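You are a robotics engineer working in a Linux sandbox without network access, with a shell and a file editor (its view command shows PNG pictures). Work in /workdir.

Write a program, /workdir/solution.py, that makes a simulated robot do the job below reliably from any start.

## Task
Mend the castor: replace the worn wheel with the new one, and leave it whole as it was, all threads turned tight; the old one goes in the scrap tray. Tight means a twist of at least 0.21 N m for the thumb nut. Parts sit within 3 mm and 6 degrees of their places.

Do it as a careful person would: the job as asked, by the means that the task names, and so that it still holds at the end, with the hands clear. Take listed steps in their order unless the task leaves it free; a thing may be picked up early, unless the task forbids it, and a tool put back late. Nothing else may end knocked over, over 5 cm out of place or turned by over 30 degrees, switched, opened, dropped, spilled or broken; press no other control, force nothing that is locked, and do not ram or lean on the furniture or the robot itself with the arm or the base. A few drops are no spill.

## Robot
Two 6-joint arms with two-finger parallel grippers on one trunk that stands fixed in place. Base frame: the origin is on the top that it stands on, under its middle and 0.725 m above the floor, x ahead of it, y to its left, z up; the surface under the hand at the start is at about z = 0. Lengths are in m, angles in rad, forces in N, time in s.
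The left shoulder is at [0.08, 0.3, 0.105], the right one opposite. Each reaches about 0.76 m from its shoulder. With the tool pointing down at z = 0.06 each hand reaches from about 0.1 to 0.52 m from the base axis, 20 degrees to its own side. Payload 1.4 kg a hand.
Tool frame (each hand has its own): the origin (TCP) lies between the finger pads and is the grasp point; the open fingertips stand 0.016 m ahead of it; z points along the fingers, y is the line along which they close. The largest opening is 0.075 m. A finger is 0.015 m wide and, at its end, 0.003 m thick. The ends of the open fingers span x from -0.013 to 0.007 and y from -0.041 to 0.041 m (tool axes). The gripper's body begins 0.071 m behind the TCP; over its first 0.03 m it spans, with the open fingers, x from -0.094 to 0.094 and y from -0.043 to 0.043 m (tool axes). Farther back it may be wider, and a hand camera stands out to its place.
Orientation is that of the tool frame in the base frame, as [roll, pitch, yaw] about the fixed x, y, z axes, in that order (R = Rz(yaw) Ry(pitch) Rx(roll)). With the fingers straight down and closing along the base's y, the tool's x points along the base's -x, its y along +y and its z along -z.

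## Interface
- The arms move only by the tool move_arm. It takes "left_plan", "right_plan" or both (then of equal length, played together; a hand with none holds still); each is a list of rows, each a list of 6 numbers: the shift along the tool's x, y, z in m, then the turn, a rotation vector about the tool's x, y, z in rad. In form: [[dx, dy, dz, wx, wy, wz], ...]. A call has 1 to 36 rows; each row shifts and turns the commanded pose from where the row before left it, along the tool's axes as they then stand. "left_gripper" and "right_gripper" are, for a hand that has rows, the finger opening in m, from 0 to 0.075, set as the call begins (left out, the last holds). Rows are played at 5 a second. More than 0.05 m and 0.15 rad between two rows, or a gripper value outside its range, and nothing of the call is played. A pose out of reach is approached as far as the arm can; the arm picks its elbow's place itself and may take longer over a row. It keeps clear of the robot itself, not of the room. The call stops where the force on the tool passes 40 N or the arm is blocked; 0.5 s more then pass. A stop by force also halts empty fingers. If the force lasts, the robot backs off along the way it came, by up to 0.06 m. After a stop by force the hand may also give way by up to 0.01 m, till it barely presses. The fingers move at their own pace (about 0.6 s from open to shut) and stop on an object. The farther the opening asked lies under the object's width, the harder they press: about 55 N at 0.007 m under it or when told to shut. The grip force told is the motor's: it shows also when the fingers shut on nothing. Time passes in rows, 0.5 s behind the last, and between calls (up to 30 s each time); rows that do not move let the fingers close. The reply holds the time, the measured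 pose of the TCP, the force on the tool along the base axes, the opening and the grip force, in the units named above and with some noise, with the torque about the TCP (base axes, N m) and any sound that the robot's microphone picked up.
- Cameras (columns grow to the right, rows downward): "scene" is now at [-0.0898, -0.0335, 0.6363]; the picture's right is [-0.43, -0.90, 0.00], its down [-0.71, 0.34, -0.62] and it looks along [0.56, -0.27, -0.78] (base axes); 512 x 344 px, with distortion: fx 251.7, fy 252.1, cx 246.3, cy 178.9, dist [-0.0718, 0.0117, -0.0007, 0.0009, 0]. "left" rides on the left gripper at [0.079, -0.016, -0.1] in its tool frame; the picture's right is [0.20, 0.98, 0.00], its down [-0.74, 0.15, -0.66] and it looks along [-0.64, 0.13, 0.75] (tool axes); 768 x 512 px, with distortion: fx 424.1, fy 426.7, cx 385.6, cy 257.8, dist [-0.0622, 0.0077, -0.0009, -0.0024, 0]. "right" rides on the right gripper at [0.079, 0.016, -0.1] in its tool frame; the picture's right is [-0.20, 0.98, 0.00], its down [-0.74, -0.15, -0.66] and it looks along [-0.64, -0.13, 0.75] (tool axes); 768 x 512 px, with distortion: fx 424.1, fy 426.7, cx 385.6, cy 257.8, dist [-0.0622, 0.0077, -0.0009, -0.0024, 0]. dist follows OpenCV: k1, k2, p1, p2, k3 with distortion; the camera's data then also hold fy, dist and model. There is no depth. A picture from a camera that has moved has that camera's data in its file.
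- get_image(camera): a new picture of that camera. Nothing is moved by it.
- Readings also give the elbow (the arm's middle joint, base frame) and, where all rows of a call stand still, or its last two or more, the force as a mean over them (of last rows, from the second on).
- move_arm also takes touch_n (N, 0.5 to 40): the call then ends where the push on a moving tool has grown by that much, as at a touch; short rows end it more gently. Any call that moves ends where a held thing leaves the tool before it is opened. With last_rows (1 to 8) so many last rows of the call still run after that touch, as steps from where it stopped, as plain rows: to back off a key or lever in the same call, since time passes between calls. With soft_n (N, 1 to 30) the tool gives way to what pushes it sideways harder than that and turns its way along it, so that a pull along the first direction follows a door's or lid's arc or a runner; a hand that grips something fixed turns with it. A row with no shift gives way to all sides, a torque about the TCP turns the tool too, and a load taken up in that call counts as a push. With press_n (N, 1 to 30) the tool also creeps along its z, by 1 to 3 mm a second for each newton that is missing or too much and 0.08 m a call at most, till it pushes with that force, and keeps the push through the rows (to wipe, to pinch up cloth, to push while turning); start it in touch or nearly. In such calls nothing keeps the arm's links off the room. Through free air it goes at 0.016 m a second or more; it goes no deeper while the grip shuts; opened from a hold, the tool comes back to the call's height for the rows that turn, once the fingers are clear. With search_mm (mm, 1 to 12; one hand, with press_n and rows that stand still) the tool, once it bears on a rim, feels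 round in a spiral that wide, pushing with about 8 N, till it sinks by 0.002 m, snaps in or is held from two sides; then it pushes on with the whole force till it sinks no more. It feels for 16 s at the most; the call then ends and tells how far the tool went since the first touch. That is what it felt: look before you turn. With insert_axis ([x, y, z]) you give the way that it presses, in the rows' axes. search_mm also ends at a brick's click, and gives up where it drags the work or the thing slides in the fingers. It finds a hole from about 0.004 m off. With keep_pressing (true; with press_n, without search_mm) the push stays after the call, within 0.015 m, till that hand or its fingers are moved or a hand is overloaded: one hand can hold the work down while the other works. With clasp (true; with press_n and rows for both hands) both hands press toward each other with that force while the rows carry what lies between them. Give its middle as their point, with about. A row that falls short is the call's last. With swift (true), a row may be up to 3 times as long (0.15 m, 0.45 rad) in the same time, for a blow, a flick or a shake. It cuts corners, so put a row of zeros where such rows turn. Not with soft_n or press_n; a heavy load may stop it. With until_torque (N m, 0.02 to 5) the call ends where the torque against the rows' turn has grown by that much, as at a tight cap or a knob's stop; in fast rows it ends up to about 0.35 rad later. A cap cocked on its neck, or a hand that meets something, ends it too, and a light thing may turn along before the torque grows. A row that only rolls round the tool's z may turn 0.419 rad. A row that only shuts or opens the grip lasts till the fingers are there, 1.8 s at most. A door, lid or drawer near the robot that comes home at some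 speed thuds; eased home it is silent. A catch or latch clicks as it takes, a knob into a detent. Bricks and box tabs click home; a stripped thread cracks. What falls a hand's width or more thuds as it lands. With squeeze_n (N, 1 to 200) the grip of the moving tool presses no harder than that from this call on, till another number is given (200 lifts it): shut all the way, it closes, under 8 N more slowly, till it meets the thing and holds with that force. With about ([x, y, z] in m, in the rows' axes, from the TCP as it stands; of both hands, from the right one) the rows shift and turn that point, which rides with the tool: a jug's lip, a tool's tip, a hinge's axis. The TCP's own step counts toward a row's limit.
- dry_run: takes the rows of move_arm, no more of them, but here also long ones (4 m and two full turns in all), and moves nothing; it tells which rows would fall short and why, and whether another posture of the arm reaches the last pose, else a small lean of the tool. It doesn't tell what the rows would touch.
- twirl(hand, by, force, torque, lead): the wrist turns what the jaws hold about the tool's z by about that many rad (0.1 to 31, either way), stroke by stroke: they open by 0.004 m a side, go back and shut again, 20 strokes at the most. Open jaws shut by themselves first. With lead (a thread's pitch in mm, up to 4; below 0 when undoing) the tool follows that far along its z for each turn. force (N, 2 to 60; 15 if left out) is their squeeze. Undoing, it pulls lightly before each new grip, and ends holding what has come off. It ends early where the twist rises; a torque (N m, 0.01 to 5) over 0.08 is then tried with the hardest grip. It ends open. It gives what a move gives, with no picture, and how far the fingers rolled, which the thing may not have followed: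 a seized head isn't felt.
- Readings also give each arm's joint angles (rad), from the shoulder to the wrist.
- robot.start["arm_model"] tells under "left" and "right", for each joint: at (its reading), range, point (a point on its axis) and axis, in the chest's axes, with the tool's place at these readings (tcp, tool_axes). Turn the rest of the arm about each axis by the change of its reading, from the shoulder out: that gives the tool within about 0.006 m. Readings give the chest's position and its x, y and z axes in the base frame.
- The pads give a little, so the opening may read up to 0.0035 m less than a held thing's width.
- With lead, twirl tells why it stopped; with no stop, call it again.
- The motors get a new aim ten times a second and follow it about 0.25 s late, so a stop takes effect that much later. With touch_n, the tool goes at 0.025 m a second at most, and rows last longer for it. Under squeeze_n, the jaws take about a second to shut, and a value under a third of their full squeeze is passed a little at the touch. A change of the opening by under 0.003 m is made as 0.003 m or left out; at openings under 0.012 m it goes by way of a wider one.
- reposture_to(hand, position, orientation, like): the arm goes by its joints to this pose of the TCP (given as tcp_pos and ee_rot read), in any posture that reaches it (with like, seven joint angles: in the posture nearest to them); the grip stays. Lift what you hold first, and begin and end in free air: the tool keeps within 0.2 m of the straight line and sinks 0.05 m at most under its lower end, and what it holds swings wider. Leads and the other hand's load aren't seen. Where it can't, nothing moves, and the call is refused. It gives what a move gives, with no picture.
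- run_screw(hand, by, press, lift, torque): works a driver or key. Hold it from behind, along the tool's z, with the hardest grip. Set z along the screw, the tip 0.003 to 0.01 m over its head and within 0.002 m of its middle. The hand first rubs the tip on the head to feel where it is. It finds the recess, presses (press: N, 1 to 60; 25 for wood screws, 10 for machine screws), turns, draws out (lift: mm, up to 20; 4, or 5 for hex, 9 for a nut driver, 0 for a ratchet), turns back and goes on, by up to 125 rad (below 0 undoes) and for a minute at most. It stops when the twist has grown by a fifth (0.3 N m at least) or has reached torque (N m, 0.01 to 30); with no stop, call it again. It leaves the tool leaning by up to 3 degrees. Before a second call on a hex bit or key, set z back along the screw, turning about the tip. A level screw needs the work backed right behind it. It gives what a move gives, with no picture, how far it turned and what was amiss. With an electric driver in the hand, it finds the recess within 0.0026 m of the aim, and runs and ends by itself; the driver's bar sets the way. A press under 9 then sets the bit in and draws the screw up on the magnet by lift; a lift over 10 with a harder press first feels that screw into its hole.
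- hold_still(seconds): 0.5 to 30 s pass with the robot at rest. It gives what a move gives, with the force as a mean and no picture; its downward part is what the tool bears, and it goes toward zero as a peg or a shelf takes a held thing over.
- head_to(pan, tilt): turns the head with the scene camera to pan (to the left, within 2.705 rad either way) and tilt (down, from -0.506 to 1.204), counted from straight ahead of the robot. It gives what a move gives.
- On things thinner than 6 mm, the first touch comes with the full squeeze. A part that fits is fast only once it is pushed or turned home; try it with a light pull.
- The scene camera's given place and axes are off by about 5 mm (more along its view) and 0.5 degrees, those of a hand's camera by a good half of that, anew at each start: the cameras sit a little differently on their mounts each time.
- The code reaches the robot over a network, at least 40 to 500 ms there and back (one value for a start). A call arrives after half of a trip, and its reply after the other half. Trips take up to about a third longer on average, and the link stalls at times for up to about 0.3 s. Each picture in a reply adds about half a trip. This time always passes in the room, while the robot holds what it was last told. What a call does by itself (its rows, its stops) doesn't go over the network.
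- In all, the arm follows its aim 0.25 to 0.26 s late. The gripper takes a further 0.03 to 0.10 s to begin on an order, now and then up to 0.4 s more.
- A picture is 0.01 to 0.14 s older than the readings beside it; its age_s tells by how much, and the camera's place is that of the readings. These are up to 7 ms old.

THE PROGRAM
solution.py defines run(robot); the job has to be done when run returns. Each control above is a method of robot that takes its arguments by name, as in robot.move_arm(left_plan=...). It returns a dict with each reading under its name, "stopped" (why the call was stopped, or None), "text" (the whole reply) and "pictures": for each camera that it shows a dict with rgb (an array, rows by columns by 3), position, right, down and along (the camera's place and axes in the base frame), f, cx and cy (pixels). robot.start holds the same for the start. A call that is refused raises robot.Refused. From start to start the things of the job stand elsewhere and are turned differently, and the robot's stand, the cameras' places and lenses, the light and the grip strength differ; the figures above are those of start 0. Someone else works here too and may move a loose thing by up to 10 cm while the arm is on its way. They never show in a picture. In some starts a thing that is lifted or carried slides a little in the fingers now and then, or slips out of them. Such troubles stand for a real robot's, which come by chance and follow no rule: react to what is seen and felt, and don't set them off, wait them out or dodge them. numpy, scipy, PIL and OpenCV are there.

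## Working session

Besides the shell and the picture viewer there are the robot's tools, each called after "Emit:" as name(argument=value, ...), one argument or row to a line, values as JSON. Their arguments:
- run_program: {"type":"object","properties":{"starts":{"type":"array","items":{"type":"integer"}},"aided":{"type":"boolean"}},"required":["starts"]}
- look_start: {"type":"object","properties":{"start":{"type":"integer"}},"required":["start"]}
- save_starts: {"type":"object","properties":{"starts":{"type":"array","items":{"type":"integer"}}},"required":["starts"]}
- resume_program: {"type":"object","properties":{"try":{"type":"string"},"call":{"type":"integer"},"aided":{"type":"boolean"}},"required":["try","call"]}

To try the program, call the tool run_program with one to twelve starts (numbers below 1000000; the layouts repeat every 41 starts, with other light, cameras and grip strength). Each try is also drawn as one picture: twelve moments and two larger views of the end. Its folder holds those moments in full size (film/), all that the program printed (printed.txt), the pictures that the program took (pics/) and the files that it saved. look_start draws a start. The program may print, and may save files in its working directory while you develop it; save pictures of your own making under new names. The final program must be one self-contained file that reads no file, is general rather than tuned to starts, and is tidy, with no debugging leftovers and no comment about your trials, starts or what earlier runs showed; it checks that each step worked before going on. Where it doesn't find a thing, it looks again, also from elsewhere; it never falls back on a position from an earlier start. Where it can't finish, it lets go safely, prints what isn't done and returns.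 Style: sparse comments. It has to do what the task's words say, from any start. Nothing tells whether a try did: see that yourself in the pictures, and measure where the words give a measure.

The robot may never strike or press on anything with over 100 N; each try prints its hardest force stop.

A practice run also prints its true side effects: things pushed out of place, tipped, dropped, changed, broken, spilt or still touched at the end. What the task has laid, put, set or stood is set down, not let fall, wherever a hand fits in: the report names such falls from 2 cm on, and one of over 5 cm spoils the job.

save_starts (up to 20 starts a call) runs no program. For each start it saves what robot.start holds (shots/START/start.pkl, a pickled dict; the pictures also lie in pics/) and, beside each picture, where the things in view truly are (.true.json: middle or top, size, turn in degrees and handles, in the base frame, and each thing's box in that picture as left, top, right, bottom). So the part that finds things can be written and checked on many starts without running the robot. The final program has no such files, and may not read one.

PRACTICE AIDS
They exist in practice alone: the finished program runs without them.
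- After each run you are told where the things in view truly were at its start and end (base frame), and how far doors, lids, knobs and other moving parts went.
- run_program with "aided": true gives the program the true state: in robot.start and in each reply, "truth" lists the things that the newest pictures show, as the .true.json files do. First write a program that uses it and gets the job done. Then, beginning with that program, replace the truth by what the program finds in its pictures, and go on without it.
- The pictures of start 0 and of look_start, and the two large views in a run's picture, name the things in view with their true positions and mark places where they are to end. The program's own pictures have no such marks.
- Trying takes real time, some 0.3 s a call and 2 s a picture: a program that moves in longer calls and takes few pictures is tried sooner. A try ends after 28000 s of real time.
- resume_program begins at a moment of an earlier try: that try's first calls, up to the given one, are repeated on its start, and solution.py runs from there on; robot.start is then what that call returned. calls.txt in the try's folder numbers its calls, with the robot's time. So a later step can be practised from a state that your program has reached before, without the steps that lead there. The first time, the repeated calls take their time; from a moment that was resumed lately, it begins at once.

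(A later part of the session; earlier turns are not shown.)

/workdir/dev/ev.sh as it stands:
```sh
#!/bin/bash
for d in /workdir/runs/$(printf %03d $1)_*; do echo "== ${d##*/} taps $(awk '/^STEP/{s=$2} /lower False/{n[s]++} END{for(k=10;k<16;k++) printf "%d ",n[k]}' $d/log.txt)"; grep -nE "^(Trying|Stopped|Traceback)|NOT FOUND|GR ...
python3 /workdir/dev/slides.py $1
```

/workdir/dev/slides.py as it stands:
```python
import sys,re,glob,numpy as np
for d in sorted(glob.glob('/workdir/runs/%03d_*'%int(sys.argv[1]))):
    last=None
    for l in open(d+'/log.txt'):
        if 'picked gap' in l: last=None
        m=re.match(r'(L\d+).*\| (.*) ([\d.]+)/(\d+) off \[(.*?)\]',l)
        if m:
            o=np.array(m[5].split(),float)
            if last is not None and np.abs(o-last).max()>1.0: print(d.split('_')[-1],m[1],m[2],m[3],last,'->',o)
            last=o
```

Emit:
run_program(
  starts=[182,183,184,185,186,187,188,189,190,191,192,193],
  aided=true,
)

```text
start 182: the program ran to its end; ended at 1251 s after 722 calls; force stops 0; side effects: none; picture: runs/059_start182/film.png
truly, at the start (base frame, m): new wheel middle [0.231, 0.458, 0.028], turned 0.0 degrees; side plate middle [0.3, -0.059, 0.099], turned -90.0 degrees; thumb nut middle [0.3, -0.103, 0.111], turned -90.0 degrees; thumb nut middle [0.3, -0.015, 0.111], turned -90.0 degrees; yellow axle cap middle [0.3, -0.015, 0.126], turned -90.0 degrees; worn wheel middle [0.3, -0.015, 0.059], turned -90.0 degrees; scrap tray top [0.31, -0.35, 0.013], turned -90.0 degrees; scrap tray middle [0.31, -0.35, 0.023], turned -90.0 degrees; castor fork in its holder middle [0.3, -0.078, 0.068], turned -90.0 degrees; repair board middle [0.32, -0.015, 0.005], turned -90.0 degrees; castor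 leaflet middle [0.594, -0.03, 0.133], turned -98.0 degrees; yut throwing stick middle [0.43, 0.682, 0.046], turned -90.0 degrees; yut throwing stick middle [0.43, 0.714, 0.046], turned -90.0 degrees; game tray middle [0.43, 0.73, 0.05], turned -180.0 degrees
truly, at the end (base frame, m): new wheel middle [0.3, -0.015, 0.059], turned -95.0 degrees; side plate middle [0.299, -0.059, 0.099], turned -90.0 degrees; thumb nut middle [0.3, -0.103, 0.111], turned 41.0 degrees; thumb nut middle [0.3, -0.015, 0.111], turned -24.0 degrees; yellow axle cap middle [0.3, -0.015, 0.126], turned -118.0 degrees; worn wheel middle [0.308, -0.348, 0.035], turned -152.0 degrees; scrap tray top [0.31, -0.35, 0.013], turned -90.0 degrees; scrap tray middle [0.31, -0.35, 0.023], turned -90.0 degrees; castor fork in its holder middle [0.3, -0.078, 0.068], turned -90.0 degrees; ginger sweet carton back flap middle [0.365, -0.645, 0.215], turned to 106.0 degrees (shut 0.0, open 108.0); repair board middle [0.32, -0.015, 0.005], turned -90.0 degrees; yut throwing stick middle [0.43, 0.682, 0.046], turned -90.0 degrees; yut throwing stick middle [0.43, 0.714, 0.046], turned -90.0 degrees
truly, parts that move: ginger sweet carton left flap turns from 0 (shut) to 108 (open) degrees: 100 at the start, 100 to 100 on the way, 100 at the end; ginger sweet carton back flap turns from 0 (shut) to 108 (open) degrees: 106 at the start, 106 to 106 on the way, 106 at the end
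The castor has its new wheel, and the worn one is in the scrap tray.

start 183: the program ran to its end; ended at 1302 s after 723 calls; force stops 0; side effects: none; picture: runs/059_start183/film.png
truly, at the start (base frame, m): new wheel middle [0.23, 0.044, 0.031], turned -65.0 degrees; side plate middle [0.3, -0.159, 0.099], turned -90.0 degrees; thumb nut middle [0.3, -0.203, 0.111], turned -90.0 degrees; thumb nut middle [0.3, -0.115, 0.111], turned -90.0 degrees; yellow axle cap middle [0.3, -0.115, 0.126], turned -90.0 degrees; worn wheel middle [0.3, -0.115, 0.059], turned -90.0 degrees; castor fork in its holder middle [0.3, -0.178, 0.068], turned -90.0 degrees; scrap tray middle [0.31, -0.45, 0.023], turned -90.0 degrees; repair board middle [0.32, -0.115, 0.005], turned -90.0 degrees; castor leaflet middle [0.598, -0.169, 0.133], turned -87.0 degrees; yut throwing stick middle [0.43, 0.582, 0.046], turned -90.0 degrees; yut throwing stick middle [0.43, 0.614, 0.046], turned -90.0 degrees; game tray middle [0.43, 0.63, 0.05], turned -180.0 degrees; yut throwing stick middle [0.43, 0.646, 0.046], turned -90.0 degrees; new year envelope middle [0.65, 0.65, 0.036], its own corners [[0.597, 0.564, 0.035], [0.687, 0.556, 0.035], [0.703, 0.736, 0.035], [0.613, 0.744, 0.035]], 100% lying open
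truly, at the end (base frame, m): new wheel middle [0.3, -0.116, 0.059], turned -92.0 degrees; white spacer middle [0.3, -0.116, 0.087], turned -90.0 degrees; side plate middle [0.299, -0.16, 0.099], turned -90.0 degrees; thumb nut middle [0.3, -0.203, 0.111], turned 158.0 degrees; thumb nut middle [0.3, -0.115, 0.111], turned 7.0 degrees; yellow axle cap middle [0.3, -0.115, 0.126], turned -119.0 degrees; worn wheel middle [0.309, -0.45, 0.035], turned -157.0 degrees; scrap tray top [0.31, -0.45, 0.013], turned -90.0 degrees; scrap tray middle [0.31, -0.45, 0.023], turned -90.0 degrees; castor fork in its holder middle [0.3, -0.178, 0.068], turned -90.0 degrees; repair board middle [0.32, -0.115, 0.005], turned -90.0 degrees; game tray middle [0.43, 0.63, 0.05], turned -180.0 degrees; yut throwing stick middle [0.43, 0.646, 0.046], turned -90.0 degrees; yut throwing stick middle [0.43, 0.678, 0.046], turned -90.0 degrees; castor leaflet middle [0.598, -0.169, 0.133], turned -87.0 degrees
truly, parts that move: ginger sweet carton back flap turns from 0 (shut) to 108 (open) degrees: 106 at the start, 106 to 106 on the way, 106 at the end
The castor has its new wheel, and the worn one is in the scrap tray.

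start 184: the program ran to its end; ended at 1385 s after 806 calls; force stops 0; side effects: none; picture: runs/059_start184/film.png
truly, at the start (base frame, m): new wheel middle [0.263, 0.388, 0.031], turned -151.0 degrees; side plate middle [0.3, -0.059, 0.099], turned -90.0 degrees; thumb nut middle [0.3, -0.103, 0.111], turned -90.0 degrees; thumb nut middle [0.3, -0.015, 0.111], turned -90.0 degrees; yellow axle cap middle [0.3, -0.015, 0.126], turned -90.0 degrees; worn wheel middle [0.3, -0.015, 0.059], turned -90.0 degrees; scrap tray top [0.31, -0.35, 0.013], turned -90.0 degrees; scrap tray middle [0.31, -0.35, 0.023], turned -90.0 degrees; castor fork in its holder middle [0.3, -0.078, 0.068], turned -90.0 degrees; castor leaflet middle [0.573, -0.054, 0.133], turned -85.0 degrees; repair board middle [0.32, -0.015, 0.005], turned -90.0 degrees; yut throwing stick middle [0.43, 0.682, 0.046], turned -90.0 degrees; yut throwing stick middle [0.43, 0.714, 0.046], turned -90.0 degrees; game tray middle [0.43, 0.73, 0.05], turned -180.0 degrees
truly, at the end (base frame, m): new wheel middle [0.3, -0.015, 0.059], turned 126.0 degrees; side plate middle [0.3, -0.059, 0.099], turned -90.0 degrees; thumb nut middle [0.3, -0.103, 0.111], turned 65.0 degrees; thumb nut middle [0.3, -0.015, 0.111], turned -24.0 degrees; yellow axle cap middle [0.3, -0.015, 0.126], turned -115.0 degrees; worn wheel middle [0.31, -0.348, 0.035], turned -154.0 degrees; scrap tray top [0.31, -0.35, 0.013], turned -90.0 degrees; scrap tray middle [0.31, -0.35, 0.023], turned -90.0 degrees; castor fork in its holder middle [0.3, -0.078, 0.068], turned -90.0 degrees; ginger sweet carton back flap middle [0.365, -0.645, 0.215], turned to 106.0 degrees (shut 0.0, open 108.0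); repair board middle [0.32, -0.015, 0.005], turned -90.0 degrees; yut throwing stick middle [0.43, 0.682, 0.046], turned -90.0 degrees; yut throwing stick middle [0.43, 0.714, 0.046], turned -90.0 degrees; ginger sweet carton left flap middle [0.274, -0.78, 0.216], turned to 100.0 degrees (shut 0.0, open 108.0); castor leaflet middle [0.573, -0.054, 0.133], turned -85.0 degrees
truly, parts that move: ginger sweet carton left flap turns from 0 (shut) to 108 (open) degrees: 100 at the start, 100 to 100 on the way, 100 at the end; ginger sweet carton back flap turns from 0 (shut) to 108 (open) degrees: 106 at the start, 106 to 106 on the way, 106 at the end
The castor has its new wheel, and the worn one is in the scrap tray.

start 185: the program ran to its end; ended at 1142 s after 732 calls; force stops 0; side effects: none; picture: runs/059_start185/film.png
truly, at the start (base frame, m): new wheel middle [0.196, 0.38, 0.029], turned -113.0 degrees; side plate middle [0.3, 0.041, 0.099], turned -90.0 degrees; thumb nut middle [0.3, -0.003, 0.111], turned -90.0 degrees; thumb nut middle [0.3, 0.085, 0.111], turned -90.0 degrees; yellow axle cap middle [0.3, 0.085, 0.126], turned -90.0 degrees; worn wheel middle [0.3, 0.085, 0.059], turned -90.0 degrees; scrap tray top [0.31, -0.25, 0.013], turned -90.0 degrees; scrap tray middle [0.31, -0.25, 0.023], turned -90.0 degrees; repair board middle [0.32, 0.085, 0.005], turned -90.0 degrees; castor leaflet middle [0.573, 0.058, 0.133], turned -93.0 degrees; castor fork in its holder middle [0.3, 0.022, 0.068], turned -90.0 degrees; ginger sweet carton middle [0.365, -0.68, 0.125], turned 0.0 degrees; mackerel tin middle [0.67, -0.65, 0.115], turned -10.0 degrees
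truly, at the end (base frame, m): new wheel middle [0.3, 0.085, 0.059], turned 82.0 degrees; side plate middle [0.299, 0.041, 0.099], turned -90.0 degrees; thumb nut middle [0.3, -0.003, 0.111], turned 36.0 degrees; thumb nut middle [0.3, 0.085, 0.111], turned 78.0 degrees; yellow axle cap middle [0.3, 0.085, 0.126], turned -61.0 degrees; worn wheel middle [0.308, -0.253, 0.035], turned -138.0 degrees; scrap tray top [0.31, -0.25, 0.013], turned -90.0 degrees; scrap tray middle [0.31, -0.25, 0.023], turned -90.0 degrees; ginger sweet carton back flap middle [0.365, -0.545, 0.215], turned to 106.0 degrees (shut 0.0, open 108.0); repair board middle [0.32, 0.085, 0.005], turned -90.0 degrees; ginger sweet carton left flap middle [0.274, -0.68, 0.216], turned to 100.0 degrees (shut 0.0, open 108.0); ginger sweet bag middle [0.364, -0.682, 0.132], turned 0.0 degrees; ginger sweet carton middle [0.365, -0.68, 0.125], turned 0.0 degrees; castor fork in its holder middle [0.3, 0.023, 0.068], turned -90.0 degrees
truly, parts that move: ginger sweet carton back flap turns from 0 (shut) to 108 (open) degrees: 106 at the start, 106 to 106 on the way, 106 at the end; ginger sweet carton right flap turns from 0 (shut) to 108 (open) degrees: 98 at the start, 98 to 98 on the way, 98 at the end; ginger sweet carton left flap turns from 0 (shut) to 108 (open) degrees: 100 at the start, 100 to 100 on the way, 100 at the end
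The castor has its new wheel, and the worn one is in the scrap tray.

start 186: the program ran to its end; ended at 1107 s after 745 calls; force stops 0; side effects: none; picture: runs/059_start186/film.png
truly, at the start (base frame, m): new wheel middle [0.232, 0.397, 0.031], turned -179.0 degrees; side plate middle [0.25, -0.009, 0.099], turned -90.0 degrees; thumb nut middle [0.25, -0.053, 0.111], turned -90.0 degrees; thumb nut middle [0.25, 0.035, 0.111], turned -90.0 degrees; yellow axle cap middle [0.25, 0.035, 0.126], turned -90.0 degrees; worn wheel middle [0.25, 0.035, 0.059], turned -90.0 degrees; scrap tray top [0.26, -0.3, 0.013], turned -90.0 degrees; scrap tray middle [0.26, -0.3, 0.023], turned -90.0 degrees; castor leaflet middle [0.505, 0.019, 0.133], turned -89.0 degrees; castor fork in its holder middle [0.25, -0.028, 0.068], turned -90.0 degrees; repair board middle [0.27, 0.035, 0.005], turned -90.0 degrees; yut throwing stick middle [0.38, 0.732, 0.046], turned -90.0 degrees
truly, at the end (base frame, m): new wheel middle [0.25, 0.035, 0.059], turned 37.0 degrees; side plate middle [0.25, -0.008, 0.099], turned -90.0 degrees; thumb nut middle [0.25, -0.053, 0.111], turned 11.0 degrees; thumb nut middle [0.25, 0.035, 0.111], turned 37.0 degrees; yellow axle cap middle [0.25, 0.035, 0.126], turned -62.0 degrees; worn wheel middle [0.26, -0.3, 0.035], turned -151.0 degrees; scrap tray top [0.26, -0.3, 0.013], turned -90.0 degrees; scrap tray middle [0.26, -0.3, 0.023], turned -90.0 degrees; ginger sweet carton back flap middle [0.315, -0.595, 0.215], turned to 106.0 degrees (shut 0.0, open 108.0); castor fork in its holder middle [0.25, -0.027, 0.068], turned -90.0 degrees; repair board middle [0.27, 0.035, 0.005], turned -90.0 degrees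; ginger sweet bag middle [0.314, -0.732, 0.132], turned 0.0 degrees; ginger sweet carton middle [0.315, -0.73, 0.125], turned 0.0 degrees; castor leaflet middle [0.505, 0.019, 0.133], turned -89.0 degrees
truly, parts that move: ginger sweet carton back flap turns from 0 (shut) to 108 (open) degrees: 106 at the start, 106 to 106 on the way, 106 at the end; ginger sweet carton right flap turns from 0 (shut) to 108 (open) degrees: 98 at the start, 98 to 98 on the way, 98 at the end
The castor has its new wheel, and the worn one is in the scrap tray.

start 187: the program ran to its end; ended at 1411 s after 751 calls; force stops 0; side effects: none; picture: runs/059_start187/film.png
truly, at the start (base frame, m): new wheel middle [0.246, 0.391, 0.031], turned -125.0 degrees; side plate middle [0.3, -0.059, 0.099], turned -90.0 degrees; thumb nut middle [0.3, -0.103, 0.111], turned -90.0 degrees; thumb nut middle [0.3, -0.015, 0.111], turned -90.0 degrees; yellow axle cap middle [0.3, -0.015, 0.126], turned -90.0 degrees; worn wheel middle [0.3, -0.015, 0.059], turned -90.0 degrees; scrap tray top [0.31, -0.35, 0.013], turned -90.0 degrees; scrap tray middle [0.31, -0.35, 0.023], turned -90.0 degrees; castor fork in its holder middle [0.3, -0.078, 0.068], turned -90.0 degrees; castor leaflet middle [0.587, 0.078, 0.133], turned -93.0 degrees; repair board middle [0.32, -0.015, 0.005], turned -90.0 degrees; ginger sweet carton back flap middle [0.365, -0.645, 0.215], turned to 106.0 degrees (shut 0.0, open 108.0); yut throwing stick middle [0.43, 0.682, 0.046], turned -90.0 degrees; yut throwing stick middle [0.43, 0.714, 0.046], turned -90.0 degrees; game tray middle [0.43, 0.73, 0.05], turned -180.0 degrees
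truly, at the end (base frame, m): new wheel middle [0.3, -0.015, 0.059], turned 102.0 degrees; side plate middle [0.3, -0.059, 0.099], turned -90.0 degrees; thumb nut middle [0.3, -0.103, 0.111], turned -110.0 degrees; thumb nut middle [0.3, -0.015, 0.111], turned -173.0 degrees; yellow axle cap middle [0.195, -0.053, 0.009], turned -36.0 degrees; worn wheel middle [0.309, -0.348, 0.035], turned -160.0 degrees; scrap tray top [0.31, -0.35, 0.013], turned -90.0 degrees; scrap tray middle [0.31, -0.35, 0.023], turned -90.0 degrees; castor fork in its holder middle [0.3, -0.078, 0.068], turned -90.0 degrees; ginger sweet carton back flap middle [0.365, -0.645, 0.215], turned to 106.0 degrees (shut 0.0, open 108.0); repair board middle [0.32, -0.015, 0.005], turned -90.0 degrees; yut throwing stick middle [0.43, 0.682, 0.046], turned -90.0 degrees; yut throwing stick middle [0.43, 0.714, 0.046], turned -90.0 degrees
truly, parts that move: ginger sweet carton back flap turns from 0 (shut) to 108 (open) degrees: 106 at the start, 106 to 106 on the way, 106 at the end; ginger sweet carton left flap turns from 0 (shut) to 108 (open) degrees: 100 at the start, 100 to 100 on the way, 100 at the end
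Trying again: the cap slipped out of the fingers.
Trying again: no hand can get at the cap.
Trying again: no hand can get at the cap.
Trying again: no hand can get at the cap.
Trying again: no hand can get at the cap.
Trying again: no hand can get at the cap.
Trying again: no hand can get at the cap.
Trying again: no hand can get at the cap.
Trying again: no hand can get at the cap.
Stopped: the cap failed too often. Not done: install the cap, check the worn wheel.

start 188: the program ran to its end; ended at 1128 s after 710 calls; force stops 0; side effects: none; picture: runs/059_start188/film.png
truly, at the start (base frame, m): new wheel middle [0.263, 0.031, 0.031], turned 98.0 degrees; side plate middle [0.3, -0.159, 0.099], turned -90.0 degrees; thumb nut middle [0.3, -0.203, 0.111], turned -90.0 degrees; thumb nut middle [0.3, -0.115, 0.111], turned -90.0 degrees; yellow axle cap middle [0.3, -0.115, 0.126], turned -90.0 degrees; worn wheel middle [0.3, -0.115, 0.059], turned -90.0 degrees; castor fork in its holder middle [0.3, -0.178, 0.068], turned -90.0 degrees; scrap tray middle [0.31, -0.45, 0.023], turned -90.0 degrees; repair board middle [0.32, -0.115, 0.005], turned -90.0 degrees; castor leaflet middle [0.608, -0.172, 0.133], turned -83.0 degrees; yut throwing stick middle [0.43, 0.582, 0.046], turned -90.0 degrees; yut throwing stick middle [0.43, 0.614, 0.046], turned -90.0 degrees; game tray middle [0.43, 0.63, 0.05], turned -180.0 degrees; new year envelope middle [0.65, 0.65, 0.036], its own corners [[0.597, 0.564, 0.035], [0.687, 0.556, 0.035], [0.703, 0.736, 0.035], [0.613, 0.744, 0.035]], 100% lying open
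truly, at the end (base frame, m): new wheel middle [0.299, -0.116, 0.059], turned 78.0 degrees; white spacer middle [0.299, -0.116, 0.087], turned -90.0 degrees; side plate middle [0.299, -0.159, 0.099], turned -90.0 degrees; thumb nut middle [0.299, -0.203, 0.111], turned 37.0 degrees; thumb nut middle [0.299, -0.115, 0.111], turned 22.0 degrees; yellow axle cap middle [0.299, -0.115, 0.126], turned -120.0 degrees; worn wheel middle [0.307, -0.448, 0.035], turned -151.0 degrees; scrap tray middle [0.31, -0.45, 0.023], turned -90.0 degrees; castor fork in its holder middle [0.299, -0.178, 0.068], turned -90.0 degrees; repair board middle [0.32, -0.115, 0.005], turned -90.0 degrees; yut throwing stick middle [0.43, 0.614, 0.046], turned -90.0 degrees; game tray middle [0.43, 0.63, 0.05], turned -180.0 degrees; yut throwing stick middle [0.43, 0.646, 0.046], turned -90.0 degrees; ginger sweet carton back flap middle [0.365, -0.745, 0.215], turned to 106.0 degrees (shut 0.0, open 108.0); yut throwing stick middle [0.43, 0.678, 0.046], turned -90.0 degrees; castor leaflet middle [0.608, -0.172, 0.133], turned -83.0 degrees
truly, parts that move: ginger sweet carton back flap turns from 0 (shut) to 108 (open) degrees: 106 at the start, 106 to 106 on the way, 106 at the end
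The castor has its new wheel, and the worn one is in the scrap tray.

start 189: the program ran to its end; ended at 1125 s after 726 calls; force stops 0; side effects: none; picture: runs/059_start189/film.png
truly, at the start (base frame, m): new wheel middle [0.221, 0.041, 0.031], turned 12.0 degrees; side plate middle [0.3, -0.159, 0.099], turned -90.0 degrees; thumb nut middle [0.3, -0.203, 0.111], turned -90.0 degrees; thumb nut middle [0.3, -0.115, 0.111], turned -90.0 degrees; yellow axle cap middle [0.3, -0.115, 0.126], turned -90.0 degrees; worn wheel middle [0.3, -0.115, 0.059], turned -90.0 degrees; scrap tray top [0.31, -0.45, 0.013], turned -90.0 degrees; castor fork in its holder middle [0.3, -0.178, 0.068], turned -90.0 degrees; castor leaflet middle [0.589, -0.236, 0.133], turned -95.0 degrees; scrap tray middle [0.31, -0.45, 0.023], turned -90.0 degrees; repair board middle [0.32, -0.115, 0.005], turned -90.0 degrees; yut throwing stick middle [0.43, 0.582, 0.046], turned -90.0 degrees; yut throwing stick middle [0.43, 0.614, 0.046], turned -90.0 degrees; game tray middle [0.43, 0.63, 0.05], turned -180.0 degrees; new year envelope middle [0.65, 0.65, 0.036], its own corners [[0.597, 0.564, 0.035], [0.687, 0.556, 0.035], [0.703, 0.736, 0.035], [0.613, 0.744, 0.035]], 100% lying open
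truly, at the end (base frame, m): new wheel middle [0.3, -0.116, 0.059], turned -16.0 degrees; white spacer middle [0.3, -0.116, 0.087], turned -90.0 degrees; side plate middle [0.299, -0.16, 0.099], turned -90.0 degrees; thumb nut middle [0.3, -0.203, 0.111], turned 38.0 degrees; thumb nut middle [0.3, -0.115, 0.111], turned 41.0 degrees; yellow axle cap middle [0.3, -0.115, 0.126], turned -86.0 degrees; worn wheel middle [0.308, -0.447, 0.035], turned -150.0 degrees; scrap tray top [0.31, -0.45, 0.013], turned -90.0 degrees; scrap tray middle [0.31, -0.45, 0.023], turned -90.0 degrees; castor fork in its holder middle [0.3, -0.178, 0.068], turned -90.0 degrees; repair board middle [0.32, -0.115, 0.005], turned -90.0 degrees; game tray middle [0.43, 0.63, 0.05], turned -180.0 degrees; castor leaflet middle [0.589, -0.236, 0.133], turned -95.0 degrees; yut throwing stick middle [0.43, 0.646, 0.046], turned -90.0 degrees; yut throwing stick middle [0.43, 0.678, 0.046], turned -90.0 degrees
truly, parts that move: ginger sweet carton back flap turns from 0 (shut) to 108 (open) degrees: 106 at the start, 106 to 106 on the way, 106 at the end; ginger sweet carton left flap turns from 0 (shut) to 108 (open) degrees: 100 at the start, 100 to 100 on the way, 100 at the end
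Trying again: the side plate slipped out of the fingers.
The castor has its new wheel, and the worn one is in the scrap tray.

start 190: the program ran to its end; ended at 1097 s after 736 calls; force stops 0; side effects: none; picture: runs/059_start190/film.png
truly, at the start (base frame, m): new wheel middle [0.257, 0.42, 0.031], turned 147.0 degrees; side plate middle [0.3, 0.041, 0.099], turned -90.0 degrees; thumb nut middle [0.3, -0.003, 0.111], turned -90.0 degrees; thumb nut middle [0.3, 0.085, 0.111], turned -90.0 degrees; yellow axle cap middle [0.3, 0.085, 0.126], turned -90.0 degrees; worn wheel middle [0.3, 0.085, 0.059], turned -90.0 degrees; scrap tray top [0.31, -0.25, 0.013], turned -90.0 degrees; scrap tray middle [0.31, -0.25, 0.023], turned -90.0 degrees; repair board middle [0.32, 0.085, 0.005], turned -90.0 degrees; ginger sweet carton back flap middle [0.365, -0.545, 0.215], turned to 106.0 degrees (shut 0.0, open 108.0); castor fork in its holder middle [0.3, 0.022, 0.068], turned -90.0 degrees; castor leaflet middle [0.586, 0.011, 0.133], turned -88.0 degrees; ginger sweet carton middle [0.365, -0.68, 0.125], turned 0.0 degrees; mackerel tin middle [0.67, -0.65, 0.115], turned -10.0 degrees
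truly, at the end (base frame, m): new wheel middle [0.3, 0.085, 0.059], turned 75.0 degrees; side plate middle [0.299, 0.042, 0.099], turned -90.0 degrees; thumb nut middle [0.3, -0.003, 0.111], turned 37.0 degrees; thumb nut middle [0.3, 0.085, 0.111], turned 30.0 degrees; yellow axle cap middle [0.3, 0.085, 0.126], turned -61.0 degrees; worn wheel middle [0.309, -0.253, 0.035], turned -138.0 degrees; scrap tray top [0.31, -0.25, 0.013], turned -90.0 degrees; scrap tray middle [0.31, -0.25, 0.023], turned -90.0 degrees; ginger sweet carton back flap middle [0.365, -0.545, 0.215], turned to 106.0 degrees (shut 0.0, open 108.0); repair board middle [0.32, 0.085, 0.005], turned -90.0 degrees; ginger sweet carton left flap middle [0.274, -0.68, 0.216], turned to 100.0 degrees (shut 0.0, open 108.0); ginger sweet bag middle [0.364, -0.682, 0.132], turned 0.0 degrees; ginger sweet carton middle [0.365, -0.68, 0.125], turned 0.0 degrees; castor fork in its holder middle [0.3, 0.023, 0.068], turned -90.0 degrees
truly, parts that move: ginger sweet carton back flap turns from 0 (shut) to 108 (open) degrees: 106 at the start, 106 to 106 on the way, 106 at the end; ginger sweet carton right flap turns from 0 (shut) to 108 (open) degrees: 98 at the start, 98 to 98 on the way, 98 at the end; ginger sweet carton left flap turns from 0 (shut) to 108 (open) degrees: 100 at the start, 100 to 100 on the way, 100 at the end
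The castor has its new wheel, and the worn one is in the scrap tray.

start 191: the program ran to its end; ended at 1163 s after 713 calls; force stops 0; side effects: none; picture: runs/059_start191/film.png
truly, at the start (base frame, m): new wheel middle [0.236, 0.425, 0.031], turned 130.0 degrees; side plate middle [0.3, 0.041, 0.099], turned -90.0 degrees; thumb nut middle [0.3, -0.003, 0.111], turned -90.0 degrees; thumb nut middle [0.3, 0.085, 0.111], turned -90.0 degrees; yellow axle cap middle [0.3, 0.085, 0.126], turned -90.0 degrees; worn wheel middle [0.3, 0.085, 0.059], turned -90.0 degrees; scrap tray top [0.31, -0.25, 0.013], turned -90.0 degrees; scrap tray middle [0.31, -0.25, 0.023], turned -90.0 degrees; repair board middle [0.32, 0.085, 0.005], turned -90.0 degrees; castor fork in its holder middle [0.3, 0.022, 0.068], turned -90.0 degrees; castor leaflet middle [0.611, 0.008, 0.133], turned -91.0 degrees; mackerel tin middle [0.67, -0.65, 0.115], turned -10.0 degrees
truly, at the end (base frame, m): new wheel middle [0.3, 0.085, 0.059], turned 56.0 degrees; side plate middle [0.3, 0.041, 0.099], turned -90.0 degrees; thumb nut middle [0.3, -0.003, 0.111], turned 37.0 degrees; thumb nut middle [0.3, 0.085, 0.111], turned 62.0 degrees; yellow axle cap middle [0.3, 0.085, 0.126], turned -98.0 degrees; worn wheel middle [0.31, -0.252, 0.035], turned -139.0 degrees; scrap tray top [0.31, -0.25, 0.013], turned -90.0 degrees; scrap tray middle [0.31, -0.25, 0.023], turned -90.0 degrees; ginger sweet carton back flap middle [0.365, -0.545, 0.215], turned to 106.0 degrees (shut 0.0, open 108.0); repair board middle [0.32, 0.085, 0.005], turned -90.0 degrees; ginger sweet carton left flap middle [0.274, -0.68, 0.216], turned to 100.0 degrees (shut 0.0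, open 108.0); ginger sweet bag middle [0.364, -0.682, 0.132], turned 0.0 degrees; ginger sweet carton middle [0.365, -0.68, 0.125], turned 0.0 degrees; castor fork in its holder middle [0.3, 0.023, 0.068], turned -90.0 degrees
truly, parts that move: ginger sweet carton back flap turns from 0 (shut) to 108 (open) degrees: 106 at the start, 106 to 106 on the way, 106 at the end; ginger sweet carton right flap turns from 0 (shut) to 108 (open) degrees: 98 at the start, 98 to 98 on the way, 98 at the end; ginger sweet carton left flap turns from 0 (shut) to 108 (open) degrees: 100 at the start, 100 to 100 on the way, 100 at the end
The castor has its new wheel, and the worn one is in the scrap tray.

start 192: the program ran to its end; ended at 1385 s after 741 calls; force stops 0; side effects: none; picture: runs/059_start192/film.png
truly, at the start (base frame, m): new wheel middle [0.281, 0.351, 0.031], turned 159.0 degrees; side plate middle [0.3, 0.041, 0.099], turned -90.0 degrees; thumb nut middle [0.3, -0.003, 0.111], turned -90.0 degrees; thumb nut middle [0.3, 0.085, 0.111], turned -90.0 degrees; yellow axle cap middle [0.3, 0.085, 0.126], turned -90.0 degrees; worn wheel middle [0.3, 0.085, 0.059], turned -90.0 degrees; scrap tray top [0.31, -0.25, 0.013], turned -90.0 degrees; scrap tray middle [0.31, -0.25, 0.023], turned -90.0 degrees; castor leaflet middle [0.565, 0.192, 0.133], turned -94.0 degrees; repair board middle [0.32, 0.085, 0.005], turned -90.0 degrees; castor fork in its holder middle [0.3, 0.022, 0.068], turned -90.0 degrees; ginger sweet carton middle [0.365, -0.68, 0.125], turned 0.0 degrees; mackerel tin middle [0.67, -0.65, 0.115], turned -10.0 degrees
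truly, at the end (base frame, m): new wheel middle [0.3, 0.086, 0.059], turned 101.0 degrees; side plate middle [0.3, 0.042, 0.099], turned -90.0 degrees; thumb nut middle [0.3, -0.002, 0.111], turned -125.0 degrees; thumb nut middle [0.3, 0.086, 0.111], turned 52.0 degrees; yellow axle cap middle [0.3, 0.086, 0.126], turned -61.0 degrees; worn wheel middle [0.309, -0.248, 0.035], turned -136.0 degrees; scrap tray top [0.31, -0.25, 0.013], turned -90.0 degrees; scrap tray middle [0.31, -0.25, 0.023], turned -90.0 degrees; ginger sweet carton back flap middle [0.365, -0.545, 0.215], turned to 106.0 degrees (shut 0.0, open 108.0); repair board middle [0.32, 0.085, 0.005], turned -90.0 degrees; ginger sweet carton left flap middle [0.274, -0.68, 0.216], turned to 100.0 degrees (shut 0.0, open 108.0); ginger sweet bag middle [0.364, -0.682, 0.132], turned 0.0 degrees; castor fork in its holder middle [0.3, 0.023, 0.068], turned -90.0 degrees; ginger sweet carton middle [0.365, -0.68, 0.125], turned 0.0 degrees; castor leaflet middle [0.565, 0.192, 0.133], turned -94.0 degrees
truly, parts that move: ginger sweet carton back flap turns from 0 (shut) to 108 (open) degrees: 106 at the start, 106 to 106 on the way, 106 at the end; ginger sweet carton right flap turns from 0 (shut) to 108 (open) degrees: 98 at the start, 98 to 98 on the way, 98 at the end; ginger sweet carton left flap turns from 0 (shut) to 108 (open) degrees: 100 at the start, 100 to 100 on the way, 100 at the end
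Trying again: the side plate slipped out of the fingers.
The castor has its new wheel, and the worn one is in the scrap tray.

start 193: the program ran to its end; ended at 1155 s after 736 calls; force stops 0; side effects: none; picture: runs/059_start193/film.png
truly, at the start (base frame, m): new wheel middle [0.273, 0.437, 0.031], turned -21.0 degrees; side plate middle [0.3, -0.059, 0.099], turned -90.0 degrees; thumb nut middle [0.3, -0.103, 0.111], turned -90.0 degrees; thumb nut middle [0.3, -0.015, 0.111], turned -90.0 degrees; yellow axle cap middle [0.3, -0.015, 0.126], turned -90.0 degrees; worn wheel middle [0.3, -0.015, 0.059], turned -90.0 degrees; scrap tray top [0.31, -0.35, 0.013], turned -90.0 degrees; scrap tray middle [0.31, -0.35, 0.023], turned -90.0 degrees; castor fork in its holder middle [0.3, -0.078, 0.068], turned -90.0 degrees; repair board middle [0.32, -0.015, 0.005], turned -90.0 degrees; castor leaflet middle [0.609, 0.036, 0.133], turned -95.0 degrees; ginger sweet carton back flap middle [0.365, -0.645, 0.215], turned to 106.0 degrees (shut 0.0, open 108.0); yut throwing stick middle [0.43, 0.682, 0.046], turned -90.0 degrees; yut throwing stick middle [0.43, 0.714, 0.046], turned -90.0 degrees; game tray middle [0.43, 0.73, 0.05], turned -180.0 degrees
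truly, at the end (base frame, m): new wheel middle [0.3, -0.015, 0.059], turned -106.0 degrees; side plate middle [0.3, -0.059, 0.099], turned -90.0 degrees; thumb nut middle [0.3, -0.103, 0.111], turned -3.0 degrees; thumb nut middle [0.3, -0.015, 0.111], turned 18.0 degrees; yellow axle cap middle [0.3, -0.015, 0.126], turned -96.0 degrees; worn wheel middle [0.311, -0.35, 0.035], turned -151.0 degrees; scrap tray top [0.31, -0.35, 0.013], turned -90.0 degrees; scrap tray middle [0.31, -0.35, 0.023], turned -90.0 degrees; castor fork in its holder middle [0.3, -0.078, 0.068], turned -90.0 degrees; ginger sweet carton back flap middle [0.365, -0.645, 0.215], turned to 106.0 degrees (shut 0.0, open 108.0); repair board middle [0.32, -0.015, 0.005], turned -90.0 degrees; yut throwing stick middle [0.43, 0.682, 0.046], turned -90.0 degrees; ginger sweet carton left flap middle [0.274, -0.78, 0.216], turned to 100.0 degrees (shut 0.0, open 108.0); yut throwing stick middle [0.43, 0.714, 0.046], turned -90.0 degrees
truly, parts that move: ginger sweet carton back flap turns from 0 (shut) to 108 (open) degrees: 106 at the start, 106 to 106 on the way, 106 at the end; ginger sweet carton left flap turns from 0 (shut) to 108 (open) degrees: 100 at the start, 100 to 100 on the way, 100 at the end
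The castor has its new wheel, and the worn one is in the scrap tray.
```

```bash
cd /workdir && cp solution_052.py solution.py && dev/ev.sh 59 4 && awk '/^STEP 15/,0' runs/059_start187/log.txt | cut -c1-220 | head -70
```

```text
== 059_start182 taps 1 1 1 1 1 1 
== 059_start183 taps 1 1 1 1 1 1 
197:   GRIP gap 0.0396
== 059_start184 taps 9 1 1 1 1 1 
240:  loc   rear nut NOT FOUND
== 059_start185 taps 1 1 1 1 1 1 
== 059_start186 taps 2 1 1 1 1 1 
== 059_start187 taps 1 1 1 1 3 0 
24:Trying again: the cap slipped out of the fingers.
168:  loc   spacer NOT FOUND
283:Trying again: no hand can get at the cap.
293:Trying again: no hand can get at the cap.
== 059_start188 taps 1 1 1 1 1 1 
== 059_start189 taps 1 1 1 1 1 1 
194:Trying again: the side plate slipped out of the fingers.
202:  loc   side plate NOT FOUND
== 059_start190 taps 1 1 1 1 1 1 
196:   GRIP gap 0.0432
== 059_start191 taps 1 1 1 1 1 1 
== 059_start192 taps 1 1 1 1 1 1 
77:Trying again: the side plate slipped out of the fingers.
== 059_start193 taps 2 1 1 1 1 1 
241:  loc   axle nut NOT FOUND
start186 L49 new wheel 0.78 [ 4.7  0.1 49.2] -> [ 4.9  0.  53.8]
start187 L41 worn wheel 0.83 [11.9 -0.5 48.1] -> [13.7 -0.2 47.9]
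start191 L63 side plate 0.65 [ 1.   0.1 16.6] -> [ 1.4  0.  19.9]
STEP 15 install cap t1312 real 1280 cpu 106
SAVED s15 1312.4
Trying again: no hand can get at the cap.
RECOVER cap
SAVED r87 1312.4
     truth yellow axle cap [-105.  -38.    9.] -36.0 143
  lift None -> [ -1.   -2.7 175. ] F [-1.1 -1.2 -2.9]
L87 r t1318 sc 0.76/479 inn [ 0.3 -0.2 -0.4] 0.1 tcp [ -9.2 -12.5 177.9]
  proud cap None 0.13/6
L88 r t1322 sc 0.67/487 inn [-1.9  1.   0. ] 0.2 tcp [-124.   -71.   178.9]
  loc   cap 0.94/40 at [-103.4  -29.2    5.9] ax [-0.15 -0.96  0.24] hd 81.0
     truth yellow axle cap [-105.  -38.    9.] -36.0 143
Trying again: no hand can get at the cap.
RECOVER cap
SAVED r89 1321.8
     truth yellow axle cap [-105.  -38.    9.] -36.0 143
  lift None -> [-123.7  -71.8  206.7] F [1.9 2.4 2.2]
L89 r t1331 sc 0.76/476 inn [ 0.8 -0.9 -0.3] 0.1 tcp [ -9.4 -12.2 180.4]
  proud cap None 0.21/5
L90 r t1335 sc 0.68/498 inn [-0.9  0.4  0.2] 0.1 tcp [-123.5  -66.9  179.5]
  loc   cap 1.00/65 at [-105.7  -31.8   14.2] ax [ 0.15 -0.61 -0.78] hd 98.1
     truth yellow axle cap [-105.  -38.    9.] -36.0 143
Trying again: no hand can get at the cap.
RECOVER cap
SAVED r91 1335.0
     truth yellow axle cap [-105.  -38.    9.] -36.0 143
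  lift None -> [-122.8  -67.6  206.7] F [ 0.2  0.1 -1.1]
L91 r t1345 sc 0.75/467 inn [ 0.8 -0.5 -0.2] 0.1 tcp [ -7.  -13.5 178.5]
  proud cap None 0.13/6
L92 r t1349 sc 0.69/495 inn [-0.5  0.2 -0.2] 0.2 tcp [-124.5  -72.5  176.4]
  loc   cap 0.98/64 at [-105.9  -32.    14.7] ax [ 0.15 -0.6  -0.79] hd 101.8
     truth yellow axle cap [-105.  -38.    9.] -36.0 143
Trying again: no hand can get at the cap.
RECOVER cap
SAVED r93 1348.8
     truth yellow axle cap [-105.  -38.    9.] -36.0 143
  lift None -> [-124.7  -74.5  204.8] F [1.5 1.2 1.3]
L93 r t1359 sc 0.75/481 inn [ 1.1 -1.  -0.3] 0.1 tcp [ -7.9 -16.2 178.7]
  proud cap None 0.17/7
L94 r t1362 sc 0.69/493 inn [-0.6  0.2  0.1] 0.1 tcp [-126.1  -73.3  178.7]
  loc   cap 0.98/64 at [-105.8  -32.2   15. ] ax [ 0.15 -0.6  -0.78] hd 98.1
     truth yellow axle cap [-105.  -38.    9.] -36.0 143
Trying again: no hand can get at the cap.
RECOVER cap
SAVED r95 1362.2
     truth yellow axle cap [-105.  -38.    9.] -36.0 143
  lift None -> [-126.5  -76.   206.6] F [-0.5  0.1 -2.5]
L95 r t1372 sc 0.75/458 inn [ 0.2  0.4 -0.3] 0.3 tcp [ -6.9 -12.2 179.3]
  proud cap None 0.27/7
L96 r t1375 sc 0.69/496 inn [-0.1  0.1  0. ] 0.3 tcp [-124.4  -72.5  176.7]
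  loc   cap 0.97/64 at [-106.3  -32.    15.4] ax [ 0.16 -0.6  -0.78] hd 94.1
     truth yellow axle cap [-105.  -38.    9.] -36.0 143
Trying again: no hand can get at the cap.
RECOVER cap
SAVED r97 1375.2
     truth yellow axle cap [-105.  -38.    9.] -36.0 143
  lift None -> [-124.4  -73.4  205.8] F [-0.2 -1.4 -2.9]
L97 r t1385 sc 0.76/468 inn [ 0.5 -0.5 -0.5] 0.1 tcp [ -6.8 -12.2 177.3]
  proud cap None 0.15/6
L98 r t1389 sc 0.69/497 inn [-0.3  0.1 -0.2] 0.1 tcp [-124.7  -72.3  176.3]
  loc   cap 0.95/63 at [-106.2  -32.5   15.6] ax [ 0.16 -0.6  -0.78] hd 90.6
     truth yellow axle cap [-105.  -38.    9.] -36.0 143
Trying again: no hand can get at the cap.
RECOVER cap
SAVED r99 1388.8
     truth yellow axle cap [-105.  -38.    9.] -36.0 143
  lift None -> [-125.3  -75.4  203.5] F [ 0.1  0.6 -1. ]
L99 r t1398 sc 0.75/469 inn [ 1.7 -0.8  0.3] 0.1 tcp [ -6.1 -14.8 177. ]
  proud cap None 0.17/7
L100 r t1402 sc 0.69/499 inn [-0.4 -0.2  0. ] 0.3 tcp [-123.8  -74.8  179.3]
```

```bash
cd /workdir && sed -n 13,50p runs/059_start187/log.txt | cut -c1-220; python3 dev/w.py 59_187 2 1.5 200,130,560,400 1 88 90 92 94; sed -n 186,215p runs/059_start189/log.txt | cut -c1-200; sed -n 68,100p runs/059_start192/log.txt | cut -c1-200
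```

```text
STEP 0 remove cap t67 real 91 cpu 18
SAVED s0 67.1
PARK [-128.2  -59.6    0. ] yaw -30.0
PLAN cap right lean 12.0 at [  0.   0. 119.] yaw 0.0
L8 r t74 sc 0.79/447 inn [ 1.  -1.6 -1.3] 0.3 tcp [ -0.8  -2.4 160.9]
L9 r t76 sc 0.78/454 inn [ 0.2 -0.1 -0.9] 0.1 tcp [ -1.5  -2.6 140.7]
  picked gap 17.2 off [ 2.4 -0.3 18.4]
L10 r t81 sc 0.79/418 inn [ 0.4 -0.1  0. ] 0.1 tcp [ -0.9  -1.3 137.5] | cap 0.90/22 off [ 2.5 -0.1 18.5] at [  0.1  -0.1 118.9] tilt [0.4 0.2]
   ! None ['heard: pop']
  lift None -> [  0.3   0.2 140.1] F [-2.9 -3.5 -2.5]
PARK [-128.2  -59.6    0. ] yaw -30.0
Trying again: the cap slipped out of the fingers.
RECOVER cap
SAVED r11 90.0
     truth yellow axle cap [  0.   0. 126.] -90.0 0
  lift None -> [-126.9  -52.6  127.3] F [ 0.3 -0.7 -1.8]
L11 r t98 sc 0.79/496 inn [0.  0.3 0.4] 0.2 tcp [ -9.5 -11.3 177.6]
  proud cap None 0.15/7
L12 r t102 sc 0.66/434 inn [-1.6  0.7  0. ] 0.2 tcp [-146.5  -92.3  178.8]
  loc   cap 0.86/36 at [-103.5  -29.9    6.9] ax [-0.2  -0.97  0.14] hd 78.8
     truth yellow axle cap [-105.  -38.    9.] -38.0 143
     truth yellow axle cap [-105.  -38.    9.] -38.0 143
STEP 1 remove axle nut t102 real 132 cpu 22
SAVED s1 102.3
L13 r t108 sc 0.78/487 inn [ 1.1 -0.5 -0.4] 0.2 tcp [ -0.3  -3.1 149.8]
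L14 r t110 sc 0.74/470 inn [ 0.9 -0.6 -0.1] 0.1 tcp [  0.   -1.9 129.5]
PARK [-19.6 120.1   8.6] yaw -60.0
PLAN axle nut right lean 12.0 at [  0.    0.  111.2] yaw 0.0
L15 r t251 sc 0.76/446 inn [-0.8  0.6 -0.6] 0.2 tcp [ -3.5  -3.  152.4]
L16 r t254 sc 0.75/446 inn [ 0.1 -0.5 -0.1] 0.1 tcp [ -2.   -3.5 135.6]
  picked gap 28.8 off [ 3.3 -0.5 21.1]
L17 r t259 sc 0.79/364 inn [ 0.1 -0.9  0.4] 0.1 tcp [ -1.1  -1.6 132.9] | axle nut 0.72/58 off [ 3.3  0.  21.1] at [ -0.2  -0.6 111.6] tilt [0.4 0.3]
  lift None -> [  0.2  -0.6 139.5] F [-3.3 -3.3 -3.8]
PARK [-19.6 120.1   8.6] yaw -60.0
L18 r t269 sc 0.69/147 inn [ 3.1 -2.5 -2.7] 0.7 tcp [-18.6 116.8  44.4] | axle nut 0.81/64 off [ 3.2  0.  21.2] at [-16.8 116.5  23. ] tilt [0.  0.7]
  lower False -> [-19.8 120.5   8.3] F [4.  4.8 9.2]
  lift None -> [-21.5 120.3  51.4] F [-0.2 -1.  -1. ]
L19 r t284 sc 0.69/157 inn [-0.3  0.  -0.6] 0.1 tcp [-21.8 120.3  50.8]
  loc   side plate 0.87/99 at [-147.8 -419.6    0.7] ax [-0.01  0.03  1.  ] hd 259.6
L60 r t628 sc 0.97/15 inn [0. 0. 0.] 0.0 tcp [-149.5 -418.1   25.4]
  loc   side plate 0.81/93 at [-147.6 -419.1    1.4] ax [-0.01  0.03  1.  ] hd 259.7
L61 r t631 sc 0.97/15 inn [0. 0. 0.] 0.0 tcp [-148.7 -417.8   18.9]
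  loc   side plate 0.78/96 at [-147.7 -418.5    1.6] ax [-0.01  0.02  1.  ] hd 259.6
  picked gap 33.2 off [-1.9  2.9 16.8]
L62 r t636 sc 0.97/14 inn [0. 0. 0.] 0.0 tcp [-150.2 -415.7   18.4] | side plate 0.74/71 off [-0.5  0.2 17. ] at [-150.1 -416.6    1.4] tilt [0.1 1.4]
  lift None -> [-150.9 -417.3   20.5] F [-0.4  0.2 -2. ]
Trying again: the side plate slipped out of the fingers.
RECOVER side plate
SAVED r63 640.7
     truth side plate [-150. -416.    5.] 80.0 0
  lift None -> [-151.5 -419.2  203.5] F [ 1.1 -1.6 -0.2]
L63 r t649 sc 0.79/675 inn [0.  0.1 0.9] 0.2 tcp [ -0.7 -43.5 180.4]
  proud side plate None 0.28/28
L64 r t654 sc 0.98/41 inn [-0.4  1.1 -0.5] 0.5 tcp [-162.  -387.2  180.2]
  loc   side plate NOT FOUND
  search   side plate 0.92/109 at [-230.4 -408.     0.4] ax [-0.01  0.02  1.  ] hd 87.8
L65 r t661 sc 0.98/23 inn [0. 0. 0.] 0.0 tcp [-230.6 -377.9  180.4]
  loc   side plate 0.87/119 at [-229.3 -409.1    0.4] ax [-0.01  0.03  1.  ] hd 87.6
     truth side plate [-228. -409.    5.] 88.0 0
PLAN side plate right lean 0.0 at [-229.3 -409.1    0.4] yaw -3.5
L66 r t665 sc 0.00/0 inn [0. 0. 0.] 0.0 tcp [-230.6 -407.7   42.2]
  loc   side plate 0.87/100 at [-228.5 -410.2    1.9] ax [-0.01  0.03  1.  ] hd 87.8
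L67 r t668 sc 0.00/0 inn [0. 0. 0.] 0.0 tcp [-229.1 -408.9   25.9]
  loc   side plate 0.79/96 at [-228.5 -409.8    2.2] ax [-0.01  0.02  1.  ] hd 87.8
L68 r t671 sc 0.00/0 inn [0. 0. 0.] 0.0 tcp [-229.3 -408.5   19.6]
  loc   side plate 0.78/98 at [-229.8 -409.8    2.4] ax [-0.01  0.03  1.  ] hd 87.6
  picked gap 33.2 off [-0.6 -1.  17.4]
L69 r t675 sc 0.00/0 inn [0. 0. 0.] 0.0 tcp [-228.9 -408.9   19.8] | side plate 0.76/73 off [-0.7  0.1 17.2] at [-228.7 -409.9    2.6] tilt [-0.6  1.3]
     truth thumb nut [73. 98. 16.] 92.0 0
STEP 3 remove side plate t478 real 456 cpu 44
SAVED s3 478.2
PARK [ 69.2 220.3   8.6] yaw 60.0
PLAN side plate left lean 6.0 at [  0.2 -44.   94. ] yaw -44.0
L28 l t486 sc 0.80/406 inn [-1.1  0.1  0.4] 0.5 tcp [ -1.4 -42.  131.5]
L29 l t489 sc 0.81/398 inn [ 0.  -0.3  0.1] 0.1 tcp [ -0.6 -42.  117.7]
  picked gap 33.2 off [ 0.2 -0.1 18.3]
L30 l t493 sc 0.90/274 inn [0.  0.1 0.1] 0.0 tcp [  0.1 -42.3 112.3] | side plate 0.72/60 off [ 0.1  0.1 18.3] at [  0.3 -44.   94.1] tilt [ 0.  -0.3]
Trying again: the side plate slipped out of the fingers.
RECOVER side plate
SAVED r31 496.7
     truth side plate [  0. -45.  99.] -90.0 0
  lift None -> [  0.9 -43.3 161.8] F [-2.3  3.  -2.1]
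L31 l t504 sc 0.52/363 inn [-0.7 -0.7  0.9] 0.4 tcp [ -2.  -45.5 181.1]
  proud side plate 0.8 0.79/79
     truth side plate [  0. -45.  99.] -90.0 0
PARK [ 69.2 220.3   8.6] yaw 60.0
PLAN side plate left lean 6.0 at [  0.2 -44.   94.8] yaw -44.0
L32 l t510 sc 0.77/391 inn [ 0.9  1.6 -0.5] 0.2 tcp [  1.5 -40.1 132.4]
L33 l t513 sc 0.78/379 inn [ 0.1  0.4 -0.4] 0.1 tcp [  1.4 -41.  117.8]
  picked gap 33.2 off [ 0.8 -0.3 17.7]
L34 l t518 sc 0.89/267 inn [ 0.  -0.3  0.6] 0.1 tcp [  0.5 -43.1 113. ] | side plate 0.65/55 off [ 0.8 -0.1 18.3] at [  0.4 -44.3  94.8] tilt [0.2 0.2]
  lift None -> [  1.  -45.  139.2] F [-2.8  3.1 -2.6]
PARK [ 69.2 220.3   8.6] yaw 60.0
L35 l t532 sc 0.41/12 inn [0. 0. 0.] 0.0 tcp [ 69.4 218.2  46.4] | side plate 0.74/61 off [ 1.   0.  18.6] at [ 69.7 219.1  27.8] tilt [0.2 0.3]
  lower False -> [ 68.7 220.6   5. ] F [ 2.9  0.3 15.4]
  lift None -> [ 68.8 219.1  43.2] F [ 1.  -0.3 -2.5]
L36 l t550 sc 0.47/15 inn [0. 0. 0.] 0.0 tcp [ 68.8 219.1  43.2]
  loc   side plate 0.71/85 at [ 69.4 221.9   4.3] ax [-0.01 -0.01  1.  ] hd 61.9
     truth side plate [ 77. 216.  14.] 62.0 0
STEP 4 remove spacer t550 real 515 cpu 50
SAVED s4 549.9
```

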